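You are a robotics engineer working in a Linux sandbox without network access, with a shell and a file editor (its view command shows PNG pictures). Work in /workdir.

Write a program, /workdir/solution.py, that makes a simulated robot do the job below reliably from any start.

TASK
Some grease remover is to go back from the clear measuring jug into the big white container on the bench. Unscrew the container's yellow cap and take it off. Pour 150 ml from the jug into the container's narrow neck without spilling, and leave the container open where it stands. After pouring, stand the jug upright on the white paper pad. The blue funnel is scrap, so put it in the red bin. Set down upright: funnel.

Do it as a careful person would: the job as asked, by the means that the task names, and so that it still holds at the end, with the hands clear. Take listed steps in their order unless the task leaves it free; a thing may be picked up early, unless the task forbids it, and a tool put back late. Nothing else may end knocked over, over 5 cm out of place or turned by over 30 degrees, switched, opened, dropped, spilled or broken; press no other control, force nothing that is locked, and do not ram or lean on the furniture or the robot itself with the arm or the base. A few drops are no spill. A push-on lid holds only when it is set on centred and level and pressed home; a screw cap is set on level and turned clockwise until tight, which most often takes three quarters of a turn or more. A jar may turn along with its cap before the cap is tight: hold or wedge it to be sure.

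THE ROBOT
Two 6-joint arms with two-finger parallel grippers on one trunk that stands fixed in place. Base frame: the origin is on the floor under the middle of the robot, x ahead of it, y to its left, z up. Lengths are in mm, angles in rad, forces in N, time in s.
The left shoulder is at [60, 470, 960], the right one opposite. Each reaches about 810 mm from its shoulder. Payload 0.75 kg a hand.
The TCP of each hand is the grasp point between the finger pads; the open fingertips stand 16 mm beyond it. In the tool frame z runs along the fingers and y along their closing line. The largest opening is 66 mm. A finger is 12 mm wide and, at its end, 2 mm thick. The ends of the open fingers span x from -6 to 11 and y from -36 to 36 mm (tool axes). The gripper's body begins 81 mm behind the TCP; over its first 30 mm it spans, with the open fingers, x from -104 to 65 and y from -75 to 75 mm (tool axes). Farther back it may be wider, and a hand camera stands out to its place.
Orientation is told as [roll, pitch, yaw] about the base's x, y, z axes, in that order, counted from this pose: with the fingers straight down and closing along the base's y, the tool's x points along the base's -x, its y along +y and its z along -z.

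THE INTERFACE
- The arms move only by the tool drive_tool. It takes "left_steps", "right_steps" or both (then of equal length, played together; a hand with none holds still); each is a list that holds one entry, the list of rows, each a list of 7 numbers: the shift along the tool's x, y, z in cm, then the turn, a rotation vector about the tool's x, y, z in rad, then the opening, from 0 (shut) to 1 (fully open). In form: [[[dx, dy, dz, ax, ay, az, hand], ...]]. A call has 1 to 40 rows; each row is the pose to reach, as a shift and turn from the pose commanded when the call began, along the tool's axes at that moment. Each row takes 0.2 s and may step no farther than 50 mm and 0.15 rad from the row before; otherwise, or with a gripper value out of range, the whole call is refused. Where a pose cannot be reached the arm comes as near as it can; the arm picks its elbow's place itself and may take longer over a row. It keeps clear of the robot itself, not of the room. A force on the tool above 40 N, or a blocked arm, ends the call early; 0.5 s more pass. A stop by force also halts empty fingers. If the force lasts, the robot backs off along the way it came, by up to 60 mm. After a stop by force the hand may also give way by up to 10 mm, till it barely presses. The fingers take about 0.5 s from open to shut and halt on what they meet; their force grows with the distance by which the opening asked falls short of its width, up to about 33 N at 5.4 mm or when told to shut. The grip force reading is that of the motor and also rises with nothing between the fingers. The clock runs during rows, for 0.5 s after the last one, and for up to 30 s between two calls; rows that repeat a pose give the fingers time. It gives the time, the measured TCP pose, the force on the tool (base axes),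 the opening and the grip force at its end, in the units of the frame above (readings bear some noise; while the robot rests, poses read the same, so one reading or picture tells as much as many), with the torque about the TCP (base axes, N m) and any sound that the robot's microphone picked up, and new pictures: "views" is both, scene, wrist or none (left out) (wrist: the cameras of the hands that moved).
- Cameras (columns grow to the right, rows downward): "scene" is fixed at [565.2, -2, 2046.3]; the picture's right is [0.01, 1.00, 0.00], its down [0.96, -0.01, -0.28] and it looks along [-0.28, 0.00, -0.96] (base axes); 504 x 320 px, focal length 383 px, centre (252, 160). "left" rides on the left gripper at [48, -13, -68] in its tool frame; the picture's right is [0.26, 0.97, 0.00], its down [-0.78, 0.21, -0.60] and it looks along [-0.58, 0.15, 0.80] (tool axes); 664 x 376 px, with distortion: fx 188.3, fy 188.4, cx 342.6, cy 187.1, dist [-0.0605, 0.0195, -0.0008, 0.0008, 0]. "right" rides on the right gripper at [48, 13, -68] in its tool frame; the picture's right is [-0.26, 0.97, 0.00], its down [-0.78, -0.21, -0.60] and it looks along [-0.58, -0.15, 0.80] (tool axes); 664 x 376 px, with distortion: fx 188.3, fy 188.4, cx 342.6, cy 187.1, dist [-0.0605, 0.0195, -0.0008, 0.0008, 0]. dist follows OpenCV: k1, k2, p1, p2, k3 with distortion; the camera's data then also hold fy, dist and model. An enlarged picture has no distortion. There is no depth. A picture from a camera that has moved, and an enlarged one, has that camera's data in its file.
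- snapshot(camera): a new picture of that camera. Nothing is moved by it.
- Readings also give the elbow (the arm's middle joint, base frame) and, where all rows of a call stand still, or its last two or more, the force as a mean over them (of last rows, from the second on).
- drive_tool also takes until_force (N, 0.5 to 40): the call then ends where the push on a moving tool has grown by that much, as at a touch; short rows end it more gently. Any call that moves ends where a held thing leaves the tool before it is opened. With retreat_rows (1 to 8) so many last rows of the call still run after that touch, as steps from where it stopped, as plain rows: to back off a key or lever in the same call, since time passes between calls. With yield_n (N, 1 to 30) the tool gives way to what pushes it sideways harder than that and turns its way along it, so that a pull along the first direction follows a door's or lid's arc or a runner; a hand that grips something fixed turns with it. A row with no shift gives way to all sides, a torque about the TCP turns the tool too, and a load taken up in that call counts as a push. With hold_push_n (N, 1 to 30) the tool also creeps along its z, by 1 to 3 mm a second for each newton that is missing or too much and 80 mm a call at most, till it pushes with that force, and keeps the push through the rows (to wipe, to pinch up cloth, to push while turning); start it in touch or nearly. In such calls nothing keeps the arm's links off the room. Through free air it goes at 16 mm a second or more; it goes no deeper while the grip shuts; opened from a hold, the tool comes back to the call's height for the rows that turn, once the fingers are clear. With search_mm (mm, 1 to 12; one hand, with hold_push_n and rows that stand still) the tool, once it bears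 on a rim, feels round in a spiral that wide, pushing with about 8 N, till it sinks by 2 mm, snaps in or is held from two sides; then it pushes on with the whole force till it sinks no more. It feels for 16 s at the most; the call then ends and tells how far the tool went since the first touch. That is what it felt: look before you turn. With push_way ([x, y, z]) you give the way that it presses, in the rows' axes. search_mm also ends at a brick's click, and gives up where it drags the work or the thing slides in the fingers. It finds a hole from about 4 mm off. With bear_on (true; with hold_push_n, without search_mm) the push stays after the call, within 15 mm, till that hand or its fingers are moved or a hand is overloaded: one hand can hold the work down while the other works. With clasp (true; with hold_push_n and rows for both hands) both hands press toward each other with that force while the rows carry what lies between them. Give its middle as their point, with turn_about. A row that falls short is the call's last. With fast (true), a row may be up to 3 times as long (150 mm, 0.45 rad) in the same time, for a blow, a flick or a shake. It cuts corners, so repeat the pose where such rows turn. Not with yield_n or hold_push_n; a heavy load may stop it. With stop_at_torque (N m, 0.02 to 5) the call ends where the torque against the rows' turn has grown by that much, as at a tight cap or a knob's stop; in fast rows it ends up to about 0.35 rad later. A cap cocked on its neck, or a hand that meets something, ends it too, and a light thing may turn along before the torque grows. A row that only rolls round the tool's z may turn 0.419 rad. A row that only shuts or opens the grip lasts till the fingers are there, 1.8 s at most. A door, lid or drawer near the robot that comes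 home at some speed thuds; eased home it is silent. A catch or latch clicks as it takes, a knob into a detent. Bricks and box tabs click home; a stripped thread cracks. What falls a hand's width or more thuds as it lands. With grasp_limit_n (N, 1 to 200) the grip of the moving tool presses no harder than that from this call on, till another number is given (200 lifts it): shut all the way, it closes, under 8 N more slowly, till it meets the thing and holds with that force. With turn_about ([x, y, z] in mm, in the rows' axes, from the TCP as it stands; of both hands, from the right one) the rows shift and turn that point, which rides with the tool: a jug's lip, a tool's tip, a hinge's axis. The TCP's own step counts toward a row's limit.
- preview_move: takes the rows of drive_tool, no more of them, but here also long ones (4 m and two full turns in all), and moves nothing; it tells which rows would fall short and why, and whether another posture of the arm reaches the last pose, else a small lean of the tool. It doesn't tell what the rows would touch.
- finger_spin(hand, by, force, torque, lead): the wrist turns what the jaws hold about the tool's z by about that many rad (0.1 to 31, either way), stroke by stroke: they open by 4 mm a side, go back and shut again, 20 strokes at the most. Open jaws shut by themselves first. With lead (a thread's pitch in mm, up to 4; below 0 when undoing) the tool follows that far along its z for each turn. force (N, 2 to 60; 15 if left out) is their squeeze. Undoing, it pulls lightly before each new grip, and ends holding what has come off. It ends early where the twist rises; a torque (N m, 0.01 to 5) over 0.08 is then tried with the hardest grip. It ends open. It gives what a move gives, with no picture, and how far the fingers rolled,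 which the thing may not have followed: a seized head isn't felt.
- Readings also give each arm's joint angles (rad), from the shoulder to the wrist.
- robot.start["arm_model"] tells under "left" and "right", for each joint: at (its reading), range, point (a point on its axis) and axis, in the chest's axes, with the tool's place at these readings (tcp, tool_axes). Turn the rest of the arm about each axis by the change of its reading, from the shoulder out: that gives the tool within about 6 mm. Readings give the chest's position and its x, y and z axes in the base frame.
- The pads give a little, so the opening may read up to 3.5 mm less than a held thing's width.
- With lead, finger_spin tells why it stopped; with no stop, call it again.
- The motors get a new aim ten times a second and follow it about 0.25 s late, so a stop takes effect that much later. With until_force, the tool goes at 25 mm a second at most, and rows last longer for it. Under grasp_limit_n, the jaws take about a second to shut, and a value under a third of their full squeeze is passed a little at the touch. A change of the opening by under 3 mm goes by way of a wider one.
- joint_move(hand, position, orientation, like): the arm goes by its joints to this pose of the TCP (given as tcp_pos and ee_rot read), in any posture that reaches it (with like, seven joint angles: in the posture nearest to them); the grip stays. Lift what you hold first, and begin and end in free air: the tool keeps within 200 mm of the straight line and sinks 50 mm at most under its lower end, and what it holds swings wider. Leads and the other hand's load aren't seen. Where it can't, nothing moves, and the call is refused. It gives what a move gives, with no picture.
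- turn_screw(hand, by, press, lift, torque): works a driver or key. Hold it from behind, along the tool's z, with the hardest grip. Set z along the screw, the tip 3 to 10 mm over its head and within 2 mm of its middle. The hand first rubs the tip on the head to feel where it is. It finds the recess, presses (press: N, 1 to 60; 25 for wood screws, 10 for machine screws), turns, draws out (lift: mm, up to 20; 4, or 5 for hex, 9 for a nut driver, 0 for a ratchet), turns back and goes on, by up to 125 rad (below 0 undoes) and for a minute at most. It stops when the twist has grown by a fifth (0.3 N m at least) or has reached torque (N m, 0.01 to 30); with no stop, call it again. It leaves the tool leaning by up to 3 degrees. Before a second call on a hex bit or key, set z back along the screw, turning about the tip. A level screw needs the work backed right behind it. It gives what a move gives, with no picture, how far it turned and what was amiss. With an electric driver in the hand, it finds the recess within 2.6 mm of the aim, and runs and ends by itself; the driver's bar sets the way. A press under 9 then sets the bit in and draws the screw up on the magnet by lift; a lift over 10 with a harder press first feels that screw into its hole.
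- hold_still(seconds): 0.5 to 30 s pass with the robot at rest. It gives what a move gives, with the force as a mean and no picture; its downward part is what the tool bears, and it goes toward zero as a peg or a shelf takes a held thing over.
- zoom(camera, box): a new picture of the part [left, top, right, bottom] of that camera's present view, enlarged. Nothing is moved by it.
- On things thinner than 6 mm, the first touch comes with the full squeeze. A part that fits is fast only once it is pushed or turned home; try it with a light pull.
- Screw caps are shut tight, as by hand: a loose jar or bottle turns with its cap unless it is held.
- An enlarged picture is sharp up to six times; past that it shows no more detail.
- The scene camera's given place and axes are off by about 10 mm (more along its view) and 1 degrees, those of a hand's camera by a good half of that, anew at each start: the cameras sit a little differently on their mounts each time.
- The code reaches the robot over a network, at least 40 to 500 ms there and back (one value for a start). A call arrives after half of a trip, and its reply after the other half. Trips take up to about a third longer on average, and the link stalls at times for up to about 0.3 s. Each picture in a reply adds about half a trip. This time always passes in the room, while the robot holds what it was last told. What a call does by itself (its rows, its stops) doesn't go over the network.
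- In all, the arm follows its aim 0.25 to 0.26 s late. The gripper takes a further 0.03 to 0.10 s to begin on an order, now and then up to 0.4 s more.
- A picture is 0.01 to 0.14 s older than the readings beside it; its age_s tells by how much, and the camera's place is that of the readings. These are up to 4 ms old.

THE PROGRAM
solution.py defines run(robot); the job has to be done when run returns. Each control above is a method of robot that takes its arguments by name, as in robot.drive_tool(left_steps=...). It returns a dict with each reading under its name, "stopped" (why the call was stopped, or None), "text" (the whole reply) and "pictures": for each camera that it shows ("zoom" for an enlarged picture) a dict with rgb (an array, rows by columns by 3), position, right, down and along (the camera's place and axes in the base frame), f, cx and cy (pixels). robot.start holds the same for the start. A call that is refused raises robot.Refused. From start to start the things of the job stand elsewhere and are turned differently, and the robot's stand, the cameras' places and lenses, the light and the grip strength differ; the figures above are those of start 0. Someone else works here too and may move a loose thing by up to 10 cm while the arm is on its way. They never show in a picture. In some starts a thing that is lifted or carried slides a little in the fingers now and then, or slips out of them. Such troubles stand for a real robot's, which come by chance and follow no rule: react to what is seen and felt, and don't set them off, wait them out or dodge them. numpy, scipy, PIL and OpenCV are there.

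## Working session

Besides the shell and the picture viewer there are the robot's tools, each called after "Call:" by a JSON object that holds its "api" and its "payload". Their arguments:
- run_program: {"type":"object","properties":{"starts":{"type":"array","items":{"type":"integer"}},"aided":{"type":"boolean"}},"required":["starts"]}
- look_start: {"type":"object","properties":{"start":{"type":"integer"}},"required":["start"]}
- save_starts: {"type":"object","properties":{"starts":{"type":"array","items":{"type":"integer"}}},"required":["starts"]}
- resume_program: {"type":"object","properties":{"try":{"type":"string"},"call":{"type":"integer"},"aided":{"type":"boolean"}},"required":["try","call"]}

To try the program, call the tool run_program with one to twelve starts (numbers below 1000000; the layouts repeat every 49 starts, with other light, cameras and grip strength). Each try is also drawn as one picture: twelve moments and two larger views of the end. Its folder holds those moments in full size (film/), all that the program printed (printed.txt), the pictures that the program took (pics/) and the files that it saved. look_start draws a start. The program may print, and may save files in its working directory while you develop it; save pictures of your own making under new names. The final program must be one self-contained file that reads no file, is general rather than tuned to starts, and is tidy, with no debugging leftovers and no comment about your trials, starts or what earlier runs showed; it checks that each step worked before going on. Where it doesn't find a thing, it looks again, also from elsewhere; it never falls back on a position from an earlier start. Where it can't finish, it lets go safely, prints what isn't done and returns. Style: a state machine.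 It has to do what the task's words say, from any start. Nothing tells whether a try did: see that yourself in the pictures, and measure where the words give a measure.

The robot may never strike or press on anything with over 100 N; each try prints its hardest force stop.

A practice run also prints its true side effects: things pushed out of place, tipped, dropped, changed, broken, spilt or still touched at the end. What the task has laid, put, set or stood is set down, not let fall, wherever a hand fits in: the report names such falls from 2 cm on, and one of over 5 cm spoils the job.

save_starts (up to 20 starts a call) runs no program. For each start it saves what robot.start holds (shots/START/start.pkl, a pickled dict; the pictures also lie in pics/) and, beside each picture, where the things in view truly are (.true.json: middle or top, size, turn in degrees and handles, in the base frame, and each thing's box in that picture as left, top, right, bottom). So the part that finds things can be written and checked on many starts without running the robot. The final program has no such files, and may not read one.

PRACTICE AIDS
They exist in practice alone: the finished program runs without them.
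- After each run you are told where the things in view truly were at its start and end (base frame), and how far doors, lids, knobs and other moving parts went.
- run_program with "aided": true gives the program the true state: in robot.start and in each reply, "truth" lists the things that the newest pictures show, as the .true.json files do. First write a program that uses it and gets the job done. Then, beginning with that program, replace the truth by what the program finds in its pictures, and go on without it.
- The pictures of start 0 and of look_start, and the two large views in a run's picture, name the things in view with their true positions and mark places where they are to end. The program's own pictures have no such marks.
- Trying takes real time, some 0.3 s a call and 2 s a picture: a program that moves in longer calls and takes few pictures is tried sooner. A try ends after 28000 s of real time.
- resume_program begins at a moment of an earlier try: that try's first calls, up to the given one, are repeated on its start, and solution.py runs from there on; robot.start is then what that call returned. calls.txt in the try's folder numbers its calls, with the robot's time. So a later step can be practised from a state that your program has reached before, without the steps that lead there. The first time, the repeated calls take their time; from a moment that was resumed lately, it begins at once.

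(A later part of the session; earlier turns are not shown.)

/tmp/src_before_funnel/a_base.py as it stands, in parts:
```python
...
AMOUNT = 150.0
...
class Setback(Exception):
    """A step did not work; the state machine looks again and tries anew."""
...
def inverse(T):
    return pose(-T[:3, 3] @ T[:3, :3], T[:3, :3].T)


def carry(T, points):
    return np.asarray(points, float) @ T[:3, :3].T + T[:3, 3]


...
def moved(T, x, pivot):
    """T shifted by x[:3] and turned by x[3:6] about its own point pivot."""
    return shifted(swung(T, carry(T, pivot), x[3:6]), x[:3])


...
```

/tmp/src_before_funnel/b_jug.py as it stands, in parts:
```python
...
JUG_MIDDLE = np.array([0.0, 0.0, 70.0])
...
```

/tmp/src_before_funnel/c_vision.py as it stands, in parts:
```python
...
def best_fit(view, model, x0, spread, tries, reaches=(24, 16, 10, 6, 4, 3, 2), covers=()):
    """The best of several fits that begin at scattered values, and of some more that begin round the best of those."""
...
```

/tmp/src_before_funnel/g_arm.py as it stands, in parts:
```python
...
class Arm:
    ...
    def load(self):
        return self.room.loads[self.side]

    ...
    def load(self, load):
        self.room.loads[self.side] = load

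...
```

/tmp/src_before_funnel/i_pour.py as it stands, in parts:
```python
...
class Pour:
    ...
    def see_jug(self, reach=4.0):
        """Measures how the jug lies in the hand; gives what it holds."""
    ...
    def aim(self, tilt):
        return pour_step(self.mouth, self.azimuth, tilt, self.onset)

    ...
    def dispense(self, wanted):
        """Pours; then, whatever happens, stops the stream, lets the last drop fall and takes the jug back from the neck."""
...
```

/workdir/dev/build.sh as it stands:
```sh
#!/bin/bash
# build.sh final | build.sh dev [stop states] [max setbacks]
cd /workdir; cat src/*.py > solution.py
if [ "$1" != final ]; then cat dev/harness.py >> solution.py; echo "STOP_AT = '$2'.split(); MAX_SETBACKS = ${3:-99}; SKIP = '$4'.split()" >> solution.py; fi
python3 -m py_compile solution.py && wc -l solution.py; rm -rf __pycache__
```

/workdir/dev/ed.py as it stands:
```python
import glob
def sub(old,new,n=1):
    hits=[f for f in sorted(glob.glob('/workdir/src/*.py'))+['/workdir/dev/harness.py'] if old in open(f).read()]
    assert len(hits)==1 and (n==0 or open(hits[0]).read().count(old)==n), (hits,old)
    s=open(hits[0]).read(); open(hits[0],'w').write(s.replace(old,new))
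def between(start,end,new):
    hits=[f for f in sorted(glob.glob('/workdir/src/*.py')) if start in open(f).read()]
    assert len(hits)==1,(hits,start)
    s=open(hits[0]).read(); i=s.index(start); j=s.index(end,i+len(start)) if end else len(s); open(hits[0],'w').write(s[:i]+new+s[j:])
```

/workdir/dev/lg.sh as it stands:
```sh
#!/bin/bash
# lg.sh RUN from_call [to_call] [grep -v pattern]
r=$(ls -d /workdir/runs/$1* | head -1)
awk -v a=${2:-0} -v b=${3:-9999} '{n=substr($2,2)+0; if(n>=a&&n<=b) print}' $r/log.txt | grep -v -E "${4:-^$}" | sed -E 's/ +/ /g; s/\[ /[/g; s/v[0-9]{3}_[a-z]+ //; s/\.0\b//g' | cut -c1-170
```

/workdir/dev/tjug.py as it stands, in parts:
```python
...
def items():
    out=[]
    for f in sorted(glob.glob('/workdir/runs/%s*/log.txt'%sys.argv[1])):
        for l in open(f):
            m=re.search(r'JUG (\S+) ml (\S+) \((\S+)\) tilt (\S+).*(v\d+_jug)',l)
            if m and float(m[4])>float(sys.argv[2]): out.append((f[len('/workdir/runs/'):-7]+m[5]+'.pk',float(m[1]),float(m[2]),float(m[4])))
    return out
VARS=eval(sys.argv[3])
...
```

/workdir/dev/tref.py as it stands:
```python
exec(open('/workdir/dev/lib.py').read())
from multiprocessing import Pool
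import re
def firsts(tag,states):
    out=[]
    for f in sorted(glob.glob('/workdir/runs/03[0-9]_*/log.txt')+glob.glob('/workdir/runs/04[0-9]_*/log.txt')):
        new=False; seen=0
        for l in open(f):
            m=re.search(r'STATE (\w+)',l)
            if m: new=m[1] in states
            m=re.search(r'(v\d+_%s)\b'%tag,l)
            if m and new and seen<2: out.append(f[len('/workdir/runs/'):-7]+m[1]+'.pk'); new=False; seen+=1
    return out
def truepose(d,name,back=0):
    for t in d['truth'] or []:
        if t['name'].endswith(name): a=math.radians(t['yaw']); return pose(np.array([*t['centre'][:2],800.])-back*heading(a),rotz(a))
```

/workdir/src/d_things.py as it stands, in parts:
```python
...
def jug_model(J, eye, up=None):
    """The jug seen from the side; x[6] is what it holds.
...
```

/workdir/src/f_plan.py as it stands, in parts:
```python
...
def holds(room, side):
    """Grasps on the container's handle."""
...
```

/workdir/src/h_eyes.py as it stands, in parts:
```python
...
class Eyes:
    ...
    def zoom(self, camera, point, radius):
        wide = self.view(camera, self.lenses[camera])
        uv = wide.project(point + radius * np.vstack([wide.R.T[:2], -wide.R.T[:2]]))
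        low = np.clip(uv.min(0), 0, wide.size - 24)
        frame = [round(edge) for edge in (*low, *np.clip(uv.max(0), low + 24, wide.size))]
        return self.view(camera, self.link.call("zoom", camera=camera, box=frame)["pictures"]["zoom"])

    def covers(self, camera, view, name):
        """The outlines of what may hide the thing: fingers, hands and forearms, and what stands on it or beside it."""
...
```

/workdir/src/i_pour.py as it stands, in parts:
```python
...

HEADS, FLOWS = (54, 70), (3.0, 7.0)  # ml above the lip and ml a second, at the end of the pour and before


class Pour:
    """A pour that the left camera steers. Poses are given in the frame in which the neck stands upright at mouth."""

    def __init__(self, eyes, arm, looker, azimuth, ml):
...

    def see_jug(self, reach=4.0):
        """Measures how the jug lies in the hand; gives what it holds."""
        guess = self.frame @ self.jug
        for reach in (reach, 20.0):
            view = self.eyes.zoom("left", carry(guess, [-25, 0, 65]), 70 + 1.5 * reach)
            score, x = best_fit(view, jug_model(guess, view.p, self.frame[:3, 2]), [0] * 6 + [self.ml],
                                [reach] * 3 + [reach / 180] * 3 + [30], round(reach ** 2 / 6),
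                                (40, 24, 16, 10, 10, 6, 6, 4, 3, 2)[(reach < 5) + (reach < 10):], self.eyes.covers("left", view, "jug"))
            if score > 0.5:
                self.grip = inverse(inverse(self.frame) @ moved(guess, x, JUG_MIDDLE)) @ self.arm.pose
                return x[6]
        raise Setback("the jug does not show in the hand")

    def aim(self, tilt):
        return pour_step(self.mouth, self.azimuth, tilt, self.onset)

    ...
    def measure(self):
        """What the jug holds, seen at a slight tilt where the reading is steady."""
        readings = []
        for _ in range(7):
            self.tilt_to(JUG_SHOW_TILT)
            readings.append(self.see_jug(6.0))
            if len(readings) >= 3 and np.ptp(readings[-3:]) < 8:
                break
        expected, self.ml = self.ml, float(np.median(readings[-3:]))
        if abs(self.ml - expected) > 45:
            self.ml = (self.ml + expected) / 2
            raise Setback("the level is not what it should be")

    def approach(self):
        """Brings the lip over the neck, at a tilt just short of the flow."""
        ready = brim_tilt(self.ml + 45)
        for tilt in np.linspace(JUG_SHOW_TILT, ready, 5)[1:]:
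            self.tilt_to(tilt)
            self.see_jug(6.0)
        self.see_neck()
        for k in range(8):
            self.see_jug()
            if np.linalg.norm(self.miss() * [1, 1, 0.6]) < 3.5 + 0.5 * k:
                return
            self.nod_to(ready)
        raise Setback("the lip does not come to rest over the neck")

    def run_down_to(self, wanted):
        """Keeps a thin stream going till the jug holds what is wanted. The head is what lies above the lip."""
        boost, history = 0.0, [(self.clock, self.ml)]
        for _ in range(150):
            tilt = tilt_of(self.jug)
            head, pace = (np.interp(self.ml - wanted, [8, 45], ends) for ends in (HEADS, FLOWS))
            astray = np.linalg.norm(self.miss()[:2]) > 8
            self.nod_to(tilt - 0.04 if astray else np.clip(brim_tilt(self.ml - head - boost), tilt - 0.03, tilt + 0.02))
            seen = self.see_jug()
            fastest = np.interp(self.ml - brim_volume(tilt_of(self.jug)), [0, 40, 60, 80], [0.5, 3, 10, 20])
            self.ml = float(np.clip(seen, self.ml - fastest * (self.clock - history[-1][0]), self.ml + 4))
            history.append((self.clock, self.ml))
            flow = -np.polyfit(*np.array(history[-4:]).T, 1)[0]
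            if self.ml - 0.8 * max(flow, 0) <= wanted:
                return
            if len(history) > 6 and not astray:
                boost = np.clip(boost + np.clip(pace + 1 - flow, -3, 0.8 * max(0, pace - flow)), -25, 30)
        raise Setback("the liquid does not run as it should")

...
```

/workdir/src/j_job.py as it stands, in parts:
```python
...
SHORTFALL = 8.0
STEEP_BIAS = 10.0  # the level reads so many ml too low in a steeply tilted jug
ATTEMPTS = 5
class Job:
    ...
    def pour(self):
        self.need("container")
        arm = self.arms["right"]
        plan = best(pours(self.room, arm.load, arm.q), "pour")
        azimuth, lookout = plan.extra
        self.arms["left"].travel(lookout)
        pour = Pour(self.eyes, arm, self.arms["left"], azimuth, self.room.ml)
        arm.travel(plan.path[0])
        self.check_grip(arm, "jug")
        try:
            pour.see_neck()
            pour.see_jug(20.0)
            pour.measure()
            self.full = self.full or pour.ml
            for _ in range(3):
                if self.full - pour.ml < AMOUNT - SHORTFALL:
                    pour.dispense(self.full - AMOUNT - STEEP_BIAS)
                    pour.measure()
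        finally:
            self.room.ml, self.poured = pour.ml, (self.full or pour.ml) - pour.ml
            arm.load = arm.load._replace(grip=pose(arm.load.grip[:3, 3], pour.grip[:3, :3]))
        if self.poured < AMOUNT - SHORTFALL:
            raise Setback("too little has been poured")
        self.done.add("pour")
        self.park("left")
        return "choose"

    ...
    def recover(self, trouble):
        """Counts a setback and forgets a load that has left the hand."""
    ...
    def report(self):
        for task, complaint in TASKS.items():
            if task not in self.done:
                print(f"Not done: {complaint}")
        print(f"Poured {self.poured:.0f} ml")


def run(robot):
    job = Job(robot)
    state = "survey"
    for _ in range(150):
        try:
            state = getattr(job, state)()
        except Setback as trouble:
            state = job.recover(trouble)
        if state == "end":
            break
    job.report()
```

View /workdir/pics/sheet.png

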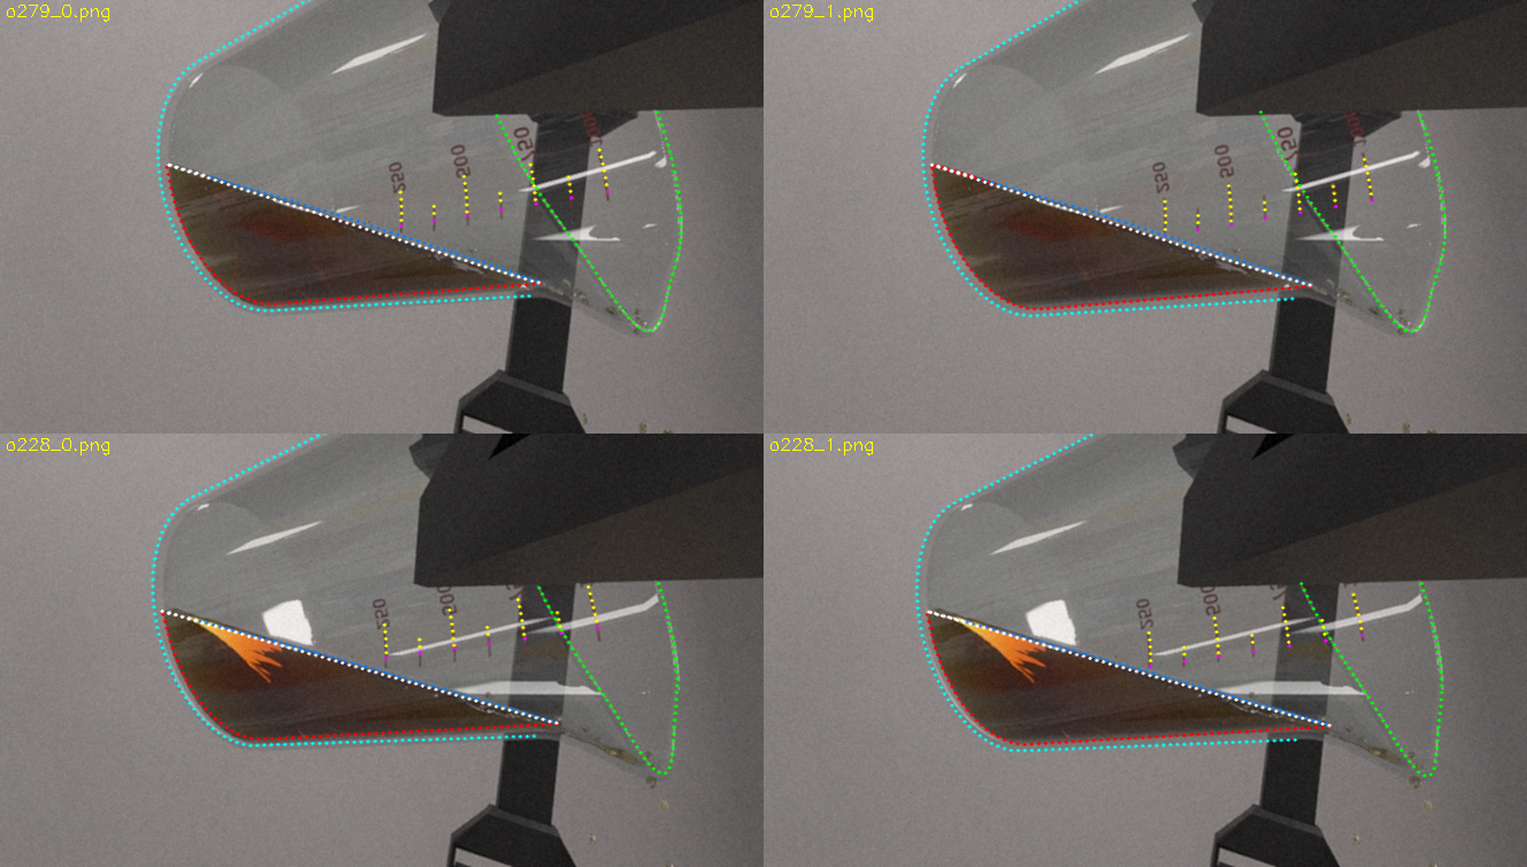

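```bash
cd /workdir; time python3 dev/tjug.py 036_start 57 "[(4,4/180,3,(16,10,10,6,6,4,3,2)),(4,4/180,4,(10,6,6,4,3,2)),(4,4/180,4,(6,6,4,3,2)),(4,4/180,5,(6,4,3,2)),(3,3/180,5,(6,4,3,2)),(4,4/180,14,(6,6,4,3,2))]"
```

```text
(4, 0.022222222222222223, 3, (16, 10, 10, 6, 6, 4, 3, 2)) n 243 worse by .08: 20 ml off>6: 26 time 0.20
(4, 0.022222222222222223, 4, (10, 6, 6, 4, 3, 2)) n 243 worse by .08: 11 ml off>6: 20 time 0.25
(4, 0.022222222222222223, 4, (6, 6, 4, 3, 2)) n 243 worse by .08: 8 ml off>6: 15 time 0.21
(4, 0.022222222222222223, 5, (6, 4, 3, 2)) n 243 worse by .08: 4 ml off>6: 12 time 0.20
(3, 0.016666666666666666, 5, (6, 4, 3, 2)) n 243 worse by .08: 5 ml off>6: 14 time 0.20
(4, 0.022222222222222223, 14, (6, 6, 4, 3, 2)) n 243 worse by .08: 0 ml off>6: 4 time 0.70
real	3m39.141s
user	7m4.991s
sys	0m4.502s
```

```bash
cd /workdir; cat >> dev/tjug.py <<'E'
    for i,j in itertools.combinations(range(len(VARS)-1),2):
        B=np.where((A[:,i,0]>A[:,j,0])[:,None],A[:,i],A[:,j]); print(i,j,'worse %d'%(B[:,0]<top-.08).sum(),'ml off>6: %d'%(np.abs(B[:,1]-ref[:,1])>6).sum(),'>12: %d'%(np.abs(B[:,1]-ref[:,1])>12).sum())
    for i in range(len(VARS)): B=A[:,i]; print(i,'>12: %d'%(np.abs(B[:,1]-ref[:,1])>12).sum(),'max',np.abs(B[:,1]-ref[:,1]).max().round())
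E
time python3 dev/tjug.py 036_start 57 "[(4,4/180,1,(16,10,10,6,6,4,3,2)),(4,4/180,3,(16,10,10,6,6,4,3,2)),(4,4/180,4,(6,4,3,2)),(4,4/180,7,(6,4,3,2)),(4,4/180,14,(6,6,4,3,2))]"
```

```text
(4, 0.022222222222222223, 1, (16, 10, 10, 6, 6, 4, 3, 2)) n 243 worse by .08: 22 ml off>6: 24 time 0.06
(4, 0.022222222222222223, 3, (16, 10, 10, 6, 6, 4, 3, 2)) n 243 worse by .08: 19 ml off>6: 22 time 0.20
(4, 0.022222222222222223, 4, (6, 4, 3, 2)) n 243 worse by .08: 6 ml off>6: 15 time 0.17
(4, 0.022222222222222223, 7, (6, 4, 3, 2)) n 243 worse by .08: 1 ml off>6: 5 time 0.27
(4, 0.022222222222222223, 14, (6, 6, 4, 3, 2)) n 243 worse by .08: 0 ml off>6: 6 time 0.68
0 1 worse 19 ml off>6: 22 >12: 10
0 2 worse 5 ml off>6: 12 >12: 8
0 3 worse 1 ml off>6: 5 >12: 2
1 2 worse 5 ml off>6: 12 >12: 8
1 3 worse 1 ml off>6: 5 >12: 2
2 3 worse 1 ml off>6: 4 >12: 1
0 >12: 10 max 16.0
1 >12: 10 max 16.0
2 >12: 9 max 63.0
3 >12: 2 max 15.0
4 >12: 2 max 24.0
real	2m51.109s
user	5m31.729s
sys	0m3.429s
```

```bash
cd /workdir; sed -i 's/float(m\[4\])>float(sys.argv\[2\])/eval(sys.argv[2])[0]<float(m[4])<eval(sys.argv[2])[1]/' dev/tjug.py; time python3 dev/tjug.py 036_start "(22,53)" "[(6,6/180,6,(24,16,10,10,6,6,4,3,2)),(6,6/180,10,(10,6,4,3,2)),(6,6/180,12,(6,4,3,2)),(6,6/180,20,(16,10,6,6,4,3,2))]"
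```

```text
(6, 0.03333333333333333, 6, (24, 16, 10, 10, 6, 6, 4, 3, 2)) n 137 worse by .08: 1 ml off>6: 1 time 0.44
(6, 0.03333333333333333, 10, (10, 6, 4, 3, 2)) n 137 worse by .08: 2 ml off>6: 2 time 0.48
(6, 0.03333333333333333, 12, (6, 4, 3, 2)) n 137 worse by .08: 9 ml off>6: 7 time 0.47
(6, 0.03333333333333333, 20, (16, 10, 6, 6, 4, 3, 2)) n 137 worse by .08: 0 ml off>6: 0 time 1.22
0 1 worse 1 ml off>6: 1 >12: 1
0 2 worse 1 ml off>6: 1 >12: 1
1 2 worse 2 ml off>6: 2 >12: 2
0 >12: 1 max 47.0
1 >12: 2 max 47.0
2 >12: 7 max 58.0
3 >12: 0 max 4.0
real	3m8.548s
user	5m57.725s
sys	0m1.188s
```

```bash
cd /workdir; python3 - <<'E'
exec(open('/workdir/dev/ed.py').read())
between('    def see_jug(self','    def aim(self','''    def see_jug(self, *searches):
        """Measures how the jug lies in the hand, by the first search that finds it; gives what it holds."""
        guess = self.frame @ self.jug
        for reach, tries, reaches in searches:
            view = self.eyes.zoom("left", carry(guess, [-25, 0, 65]), 70 + 1.5 * reach)
            score, x = best_fit(view, jug_model(guess, view.p, self.frame[:3, 2]), [0] * 6 + [self.ml],
                                [reach] * 3 + [reach / 180] * 3 + [30], tries, reaches, self.eyes.covers("left", view, "jug"))
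            if score > 0.5:
                self.grip = inverse(inverse(self.frame) @ moved(guess, x, JUG_MIDDLE)) @ self.arm.pose
                return x[6]
        raise Setback("the jug does not show in the hand")

''')
sub('''at the end of the pour and before
''','''at the end of the pour and before
# Searches for the jug: how far off it may be, how many fits are tried and how many pixels each of their steps spans.
CLOSE = 4.0, 7, (6, 4, 3, 2)
NEARBY = 6.0, 6, (24, 16, 10, 10, 6, 6, 4, 3, 2)
WIDE = 20.0, 66, (40, *NEARBY[2])
''')
sub('readings.append(self.see_jug(6.0))','readings.append(self.see_jug(NEARBY, WIDE))')
sub('            self.see_jug(6.0)\n','            self.see_jug(NEARBY, WIDE)\n')
sub('            self.see_jug()\n','            self.see_jug(CLOSE, NEARBY, WIDE)\n')
sub('seen = self.see_jug()','seen = self.see_jug(CLOSE, NEARBY)')
sub('pour.see_jug(20.0)','pour.see_jug(WIDE, WIDE)')
sub('''            for _ in range(3):
                if self.full - pour.ml < AMOUNT - SHORTFALL:
                    pour.dispense(self.full - AMOUNT - STEEP_BIAS)
''','''            for bias in STEEP_BIASES:
                if self.full - pour.ml < AMOUNT - SHORTFALL:
                    pour.dispense(self.full - AMOUNT - bias)
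''')
sub('STEEP_BIAS = 10.0  # the level reads so many ml too low in a steeply tilted jug','STEEP_BIASES = (9.0, 11.0, 16.0)  # the level reads some ml too low in a steeply tilted jug; each top-up allows for more')
E
cat dev/pourstat.py; python3 dev/pourstat.py 036
```

```text
import glob,re,sys,numpy as np
for f in sorted(sum((glob.glob(f'/workdir/runs/{p}*/log.txt') for p in sys.argv[1:]),[])):
    R=[]
    for l in open(f):
        m=re.search(r'JUG (\S+) ml (\S+) \((\S+)\) tilt (\S+) head (\S+) roll (\S+) lip \[\s*(\S+)\s+(\S+)\s+(\S+?)\s*\]',l)
        if m: R.append([float(l.split()[0])]+[float(x) for x in m.groups()])
    if len(R)<20: continue
    R=np.array(R); t,sc,ml,est,tilt,head,roll=R.T[:7]
    hi=np.flatnonzero(tilt>50); end=hi[np.flatnonzero(np.diff(np.append(hi,9999))>1)[0]]; 
    if end+2>=len(R): continue
    full=np.median(ml[1:4]); pre=[k for k in hi if k<=end and head[k]<15 and est[k]>full-4 and tilt[k]>52]; post=ml[end+1:end+4]
    fl=[k for k in hi if k<=end and head[k]>25]; lip=R[fl,7:10]-[-3,0,31]
    print(f.split('/')[3],'full %.0f pre %+.0f(%d) last3 %s est %.0f post %s bias %+.0f | sc %.2f-%.2f n %d %.0fs headmax %.0f lipmax %s'%(full,ml[pre].mean()-full,len(pre),ml[end-2:end+1].round(0),est[end],post.round(0),ml[end-1:end+1].mean()-np.median(post),sc[:end].min(),np.median(sc),len(fl),t[end]-t[fl[0]],head[fl].max(),np.abs(lip).max(0).round(0)))
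036_start17 full 306 pre -13(4) last3 [157. 154. 143.] est 154 post [134. 150. 150.] bias -2 | sc 0.60-0.70 n 20 26s headmax 90 lipmax [3. 5. 4.]
036_start18 full 307 pre -12(5) last3 [162. 154. 152.] est 154 post [158. 162. 160.] bias -7 | sc 0.72-0.76 n 17 22s headmax 85 lipmax [5. 2. 4.]
036_start19 full 308 pre -8(5) last3 [170. 159. 149.] est 159 post [155. 160. 156.] bias -2 | sc 0.54-0.62 n 15 22s headmax 80 lipmax [2. 4. 4.]
036_start21 full 307 pre -9(5) last3 [155. 151. 143.] est 151 post [148. 148. 148.] bias -1 | sc 0.63-0.70 n 16 26s headmax 80 lipmax [3. 2. 3.]
036_start22 full 307 pre -12(4) last3 [166. 156. 150.] est 156 post [160. 160. 160.] bias -7 | sc 0.66-0.74 n 12 22s headmax 81 lipmax [2. 4. 3.]
036_start23 full 307 pre -13(5) last3 [153. 149. 143.] est 149 post [154. 148. 148.] bias -2 | sc 0.62-0.69 n 17 25s headmax 78 lipmax [2. 5. 2.]
036_start24 full 307 pre -9(5) last3 [166. 155. 143.] est 155 post [160. 161. 160.] bias -11 | sc 0.60-0.69 n 14 24s headmax 85 lipmax [3. 3. 5.]
036_start25 full 307 pre -6(5) last3 [175. 165. 144.] est 165 post [155. 160. 161.] bias -6 | sc 0.57-0.65 n 14 25s headmax 82 lipmax [ 4.  5. 11.]
036_start27 full 310 pre -11(5) last3 [160. 164. 154.] est 164 post [157. 156. 158.] bias +2 | sc 0.70-0.76 n 19 21s headmax 81 lipmax [2. 2. 3.]
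036_start28 full 306 pre -10(4) last3 [162. 150. 147.] est 155 post [168. 170. 172.] bias -21 | sc 0.54-0.72 n 18 20s headmax 93 lipmax [2. 4. 4.]
036_start29 full 302 pre -5(4) last3 [169. 152. 144.] est 152 post [147. 147. 150.] bias +1 | sc 0.68-0.73 n 17 26s headmax 85 lipmax [2. 3. 3.]
036_start32 full 308 pre -6(5) last3 [156. 157. 147.] est 157 post [ 82. 154. 153.] bias -1 | sc 0.64-0.71 n 20 25s headmax 83 lipmax [2. 6. 4.]
```

```bash
cd /workdir; sed -i 's/STEEP_BIASES = (9.0, 11.0, 16.0)/STEEP_BIASES = (8.0, 10.0, 15.0)/' src/j_job.py; grep -H SETBACK runs/03[0-9]_*/log.txt | sed -E 's/runs\///; s/\/log.txt: +[0-9.]+//' | grep "not where\|does not have" ; grep -l "left the\|leaves" runs/*/log.txt; grep -h "STOP" runs/03*/log.txt | cut -c1-150 | head; grep -h SOUND runs/03[4-8]*/log.txt | cut -c12-120 | sed -E 's/^[0-9]* ?//' | sort | uniq -c; ls runs | sed 's/_.*//' | uniq -c | tail -12
```

```text
030_start12 #36 SETBACK the right hand does not have the jug
030_start12 #48 SETBACK the jug is not where it was
030_start12 #100 SETBACK the funnel is not where it was
030_start15 #42 SETBACK the right hand does not have the jug
030_start3 #32 SETBACK the jug is not where it was
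030_start3 #51 SETBACK the jug is not where it was
030_start6 #17 SETBACK the right hand does not have the jug
030_start6 #35 SETBACK the right hand does not have the jug
030_start6 #53 SETBACK the right hand does not have the jug
031_start3 #33 SETBACK the jug is not where it was
031_start3 #44 SETBACK the jug is not where it was
031_start3 #55 SETBACK the jug is not where it was
031_start3 #66 SETBACK the jug is not where it was
031_start30 #37 SETBACK the right hand does not have the jug
031_start30 #56 SETBACK the right hand does not have the jug
032_start0 #97 SETBACK the jug is not where it was
032_start0 #111 SETBACK the jug is not where it was
032_start0 #125 SETBACK the jug is not where it was
032_start30 #106 SETBACK the neck is not where it was
032_start30 #116 SETBACK the neck is not where it was
032_start30 #126 SETBACK the neck is not where it was
035_start13 #454 SETBACK the funnel is not where it was
035_start17 #21 SETBACK the container is not where it was
035_start18 #13 SETBACK the container is not where it was
035_start18 #48 SETBACK the cap is not where it was
035_start18 #88 SETBACK the cap is not where it was
035_start18 #128 SETBACK the cap is not where it was
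035_start18 #178 SETBACK the neck is not where it was
035_start19 #16 SETBACK the container is not where it was
035_start19 #35 SETBACK the container is not where it was
035_start19 #54 SETBACK the container is not where it was
035_start19 #73 SETBACK the container is not where it was
035_start19 #92 SETBACK the container is not where it was
035_start21 #80 SETBACK the jug is not where it was
035_start21 #90 SETBACK the jug is not where it was
035_start21 #100 SETBACK the jug is not where it was
035_start21 #111 SETBACK the jug is not where it was
035_start21 #121 SETBACK the jug is not where it was
035_start22 #89 SETBACK the jug is not where it was
035_start22 #99 SETBACK the jug is not where it was
035_start22 #109 SETBACK the jug is not where it was
035_start22 #119 SETBACK the jug is not where it was
035_start22 #129 SETBACK the jug is not where it was
036_start17 #211 SETBACK the funnel is not where it was
036_start19 #245 SETBACK the bin is not where it was
038_start53 #13 SETBACK the funnel is not where it was
runs/031_start30/log.txt
 164.4 #76 STOP stopped in row 7 (right hand): the held thing left the tool; the commanded pose is now the measured one
 147.7 #80 STOP stopped in row 6 (left hand): the force on the tool passed its limit at 47 N (the readings are from after the stop); the commanded pos
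 150.3 #82 STOP stopped in row 4 (left hand): the force on the tool passed its limit at 76 N (the readings are from after the stop); the commanded pos
 152.4 #84 STOP stopped in row 4 (left hand): the force on the tool passed its limit at 74 N (the readings are from after the stop); the commanded pos
 154.7 #86 STOP stopped in row 4 (left hand): the force on the tool passed its limit at 70 N (the readings are from after the stop); the commanded pos
 156.9 #88 STOP stopped in row 4 (left hand): the force on the tool passed its limit at 52 N (the readings are from after the stop); the commanded pos
 124.3 #69 STOP stopped in row 1 (right hand): the force on the tool passed its limit at 50 N (the readings are from after the stop); the commanded po
      4 027
      6 028
      4 029
      5 030
      6 031
      8 032
      1 033
     10 034
     12 035
     12 036
     12 037
     10 038
```

```bash
cd /workdir; cat > dev/moved.py <<'E'
# things whose true place changed between two scene looks of a run without being carried
import glob,re,sys,numpy as np
for f in sorted(glob.glob('/workdir/runs/0[3-9]*/log.txt')):
    last={}; carried=set(); out=[]
    for l in open(f):
        m=re.search(r'STATE (\w+)',l)
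        if m: st=m[1]; carried|={'jug'} if st in('pour','stand_jug','swivel_jug') else {'funnel'} if st=='bin_funnel' else set()
        for n,x,y in re.findall(r'(container|jug|pad|funnel|bin)=\[(\S+), (\S+),',l):
            p=np.array([float(x),float(y)])
            if n in last and n not in carried and np.linalg.norm(p-last[n])>25: out.append('%s %s %s->%s'%(l.split()[1],st+':'+n,last[n],p))
            last[n]=p
    if out: print(f.split('/')[3],out)
E
python3 dev/moved.py; dev/lg.sh 031_start30 60 78 | cut -c1-140
```

```text
030_start12 ['#100 take_funnel:funnel [524. 196.]->[541. 253.]']
031_start15 ['#63 take_funnel:funnel [495. 328.]->[536. 372.]']
035_start13 ['#454 take_funnel:funnel [306. 295.]->[312. 199.]']
035_start20 ['#215 take_funnel:funnel [285. 291.]->[325. 256.]']
035_start6 ['#264 take_funnel:funnel [331. 193.]->[382. 165.]']
036_start17 ['#211 take_funnel:funnel [352. 228.]->[435. 271.]']
036_start21 ['#204 take_funnel:funnel [514. 289.]->[493. 356.]']
036_start23 ['#95 survey:pad [ 429. -397.]->[ 458. -327.]']
036_start29 ['#208 take_funnel:funnel [388. 373.]->[416. 330.]']
037_start36 ['#14 take_funnel:funnel [545. 261.]->[506. 298.]']
038_start53 ['#13 take_funnel:funnel [408. 296.]->[476. 273.]']
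038_start61 ['#14 take_funnel:funnel [523. 193.]->[540. 167.]', '#17 take_funnel:funnel [540. 167.]->[556. 142.]']
 133.6 #61 examine scene container (358 8 800 y124 t0) -> 0.79 (358 8 800 y124 t0) container=[356, 23, 941] y124 t0
 133.6 #62 examine scene jug (381 -282 800 y-33 t0) -> 0.74 (385 -277 800 y-21 t0) jug=[394, -262, 872] y-23 t0
 133.6 #63 examine scene pad (544 -339 800 y-11 t0) -> 1.00 (544 -339 800 y-11 t0) pad=[537, -317, 804] y-11 t0
 133.6 #64 examine scene funnel (452 343 800 y-108 t0) -> 0.93 (452 343 800 y-108 t0) funnel=[449, 344, 862] y-108 t0
 133.6 #65 examine scene bin (559 27 800 y0 t0) -> 0.82 (559 27 800 y1 t0) bin=[555, 42, 804] y0 tNone
 133.6 #65 STATE choose cpu 35 real 205
 133.6 #65 STATE take_jug cpu 35 real 205
 150.2 #67 mv right [413. -414. 1012.] err [-0.8 1.9 -2.7] 1.0deg w 33 F [0.4, 0.8, 3.2] bend 1.77
 150.2 #68 gauge 0.74 ml 300.2 d [-3.52 10.3 -9.66] (383 -270 790 y-22 t2.7) jug=[394, -262, 872] y-23 t0
 154 #69 mv right [404. -400. 1010.] err [-1.3 -0.7 -2.1] 0.4deg w 33 F [12.5, -2.9, 2.9] bend 1.83
 154 #70 gauge 0.61 ml 302.6 d [-3. 0.67 -0.56] (379 -270 790 y-27 t2.8) jug=[394, -262, 872] y-23 t0
 159.1 #71 mv right [451. -347. 898.] err [3.5 -1.6 3.4] 0.4deg w 33 F [-9.6, -0.1, 5] bend 2.08
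 160.1 #72 mv right [448. -344. 894.] err [1.3 1.8 -0.4] 0.3deg w 33 F [-5.5, -0.3, 5] bend 2.08
 160.1 #73 gauge 0.24 ml 299.7 d [0.03 3.44 10.96] (378 -266 801 y-27 t2.1) jug=[394, -262, 872] y-23 t0
 162.7 #74 mv right [465. -308. 885.] err [-2.2 -1.3 -0.1] 0.3deg w 33 F [-9.4, -1.3, 5.2] bend 2.03
 164.4 #75 grip right [465. -306. 884.] err [-2.1 0.7 -0.2] 0.4deg w 8.3 F [-7, 0, 6.3] bend 2.03
 164.4 #76 STOP stopped in row 7 (right hand): the held thing left the tool; the commanded pose is now the measured one
 166.8 #76 SETBACK the right arm did not get through: stopped in row 7 (right hand): the held thing left the tool; the commanded pose is now
 168.2 #77 grip right [464. -305. 934.] err [-0.2 0.2 -0.2] 0.5deg w 33 F [-6.8, -0.6, 4.8] bend 2.04
 168.2 #77 STATE survey cpu 39 real 256
 170 #78 mv right [448. -337. 980.] err [-1.1 -0.6 -6.7] 1.2deg w 33 F [12.1, 0.5, -6.7] bend 2.06
```

```bash
cd /workdir; python3 - <<'E'
exec(open('/workdir/dev/ed.py').read())
sub('''        print(f"Poured {self.poured:.0f} ml")
''','''        for side, load in self.room.loads.items():
            if load:
                print(f"Not done: the {side} hand found no safe place for the {load.name} and keeps it")
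        print(f"Poured {self.poured:.0f} ml")
''')
sub('''        except Setback as trouble:
            state = job.recover(trouble)
        if state == "end":''','''        except (Setback, ValueError) as trouble:
            state = job.recover(trouble)
        if state == "end":''')
E
dev/build.sh dev "" 99 ""
```

```text
2045 solution.py
```

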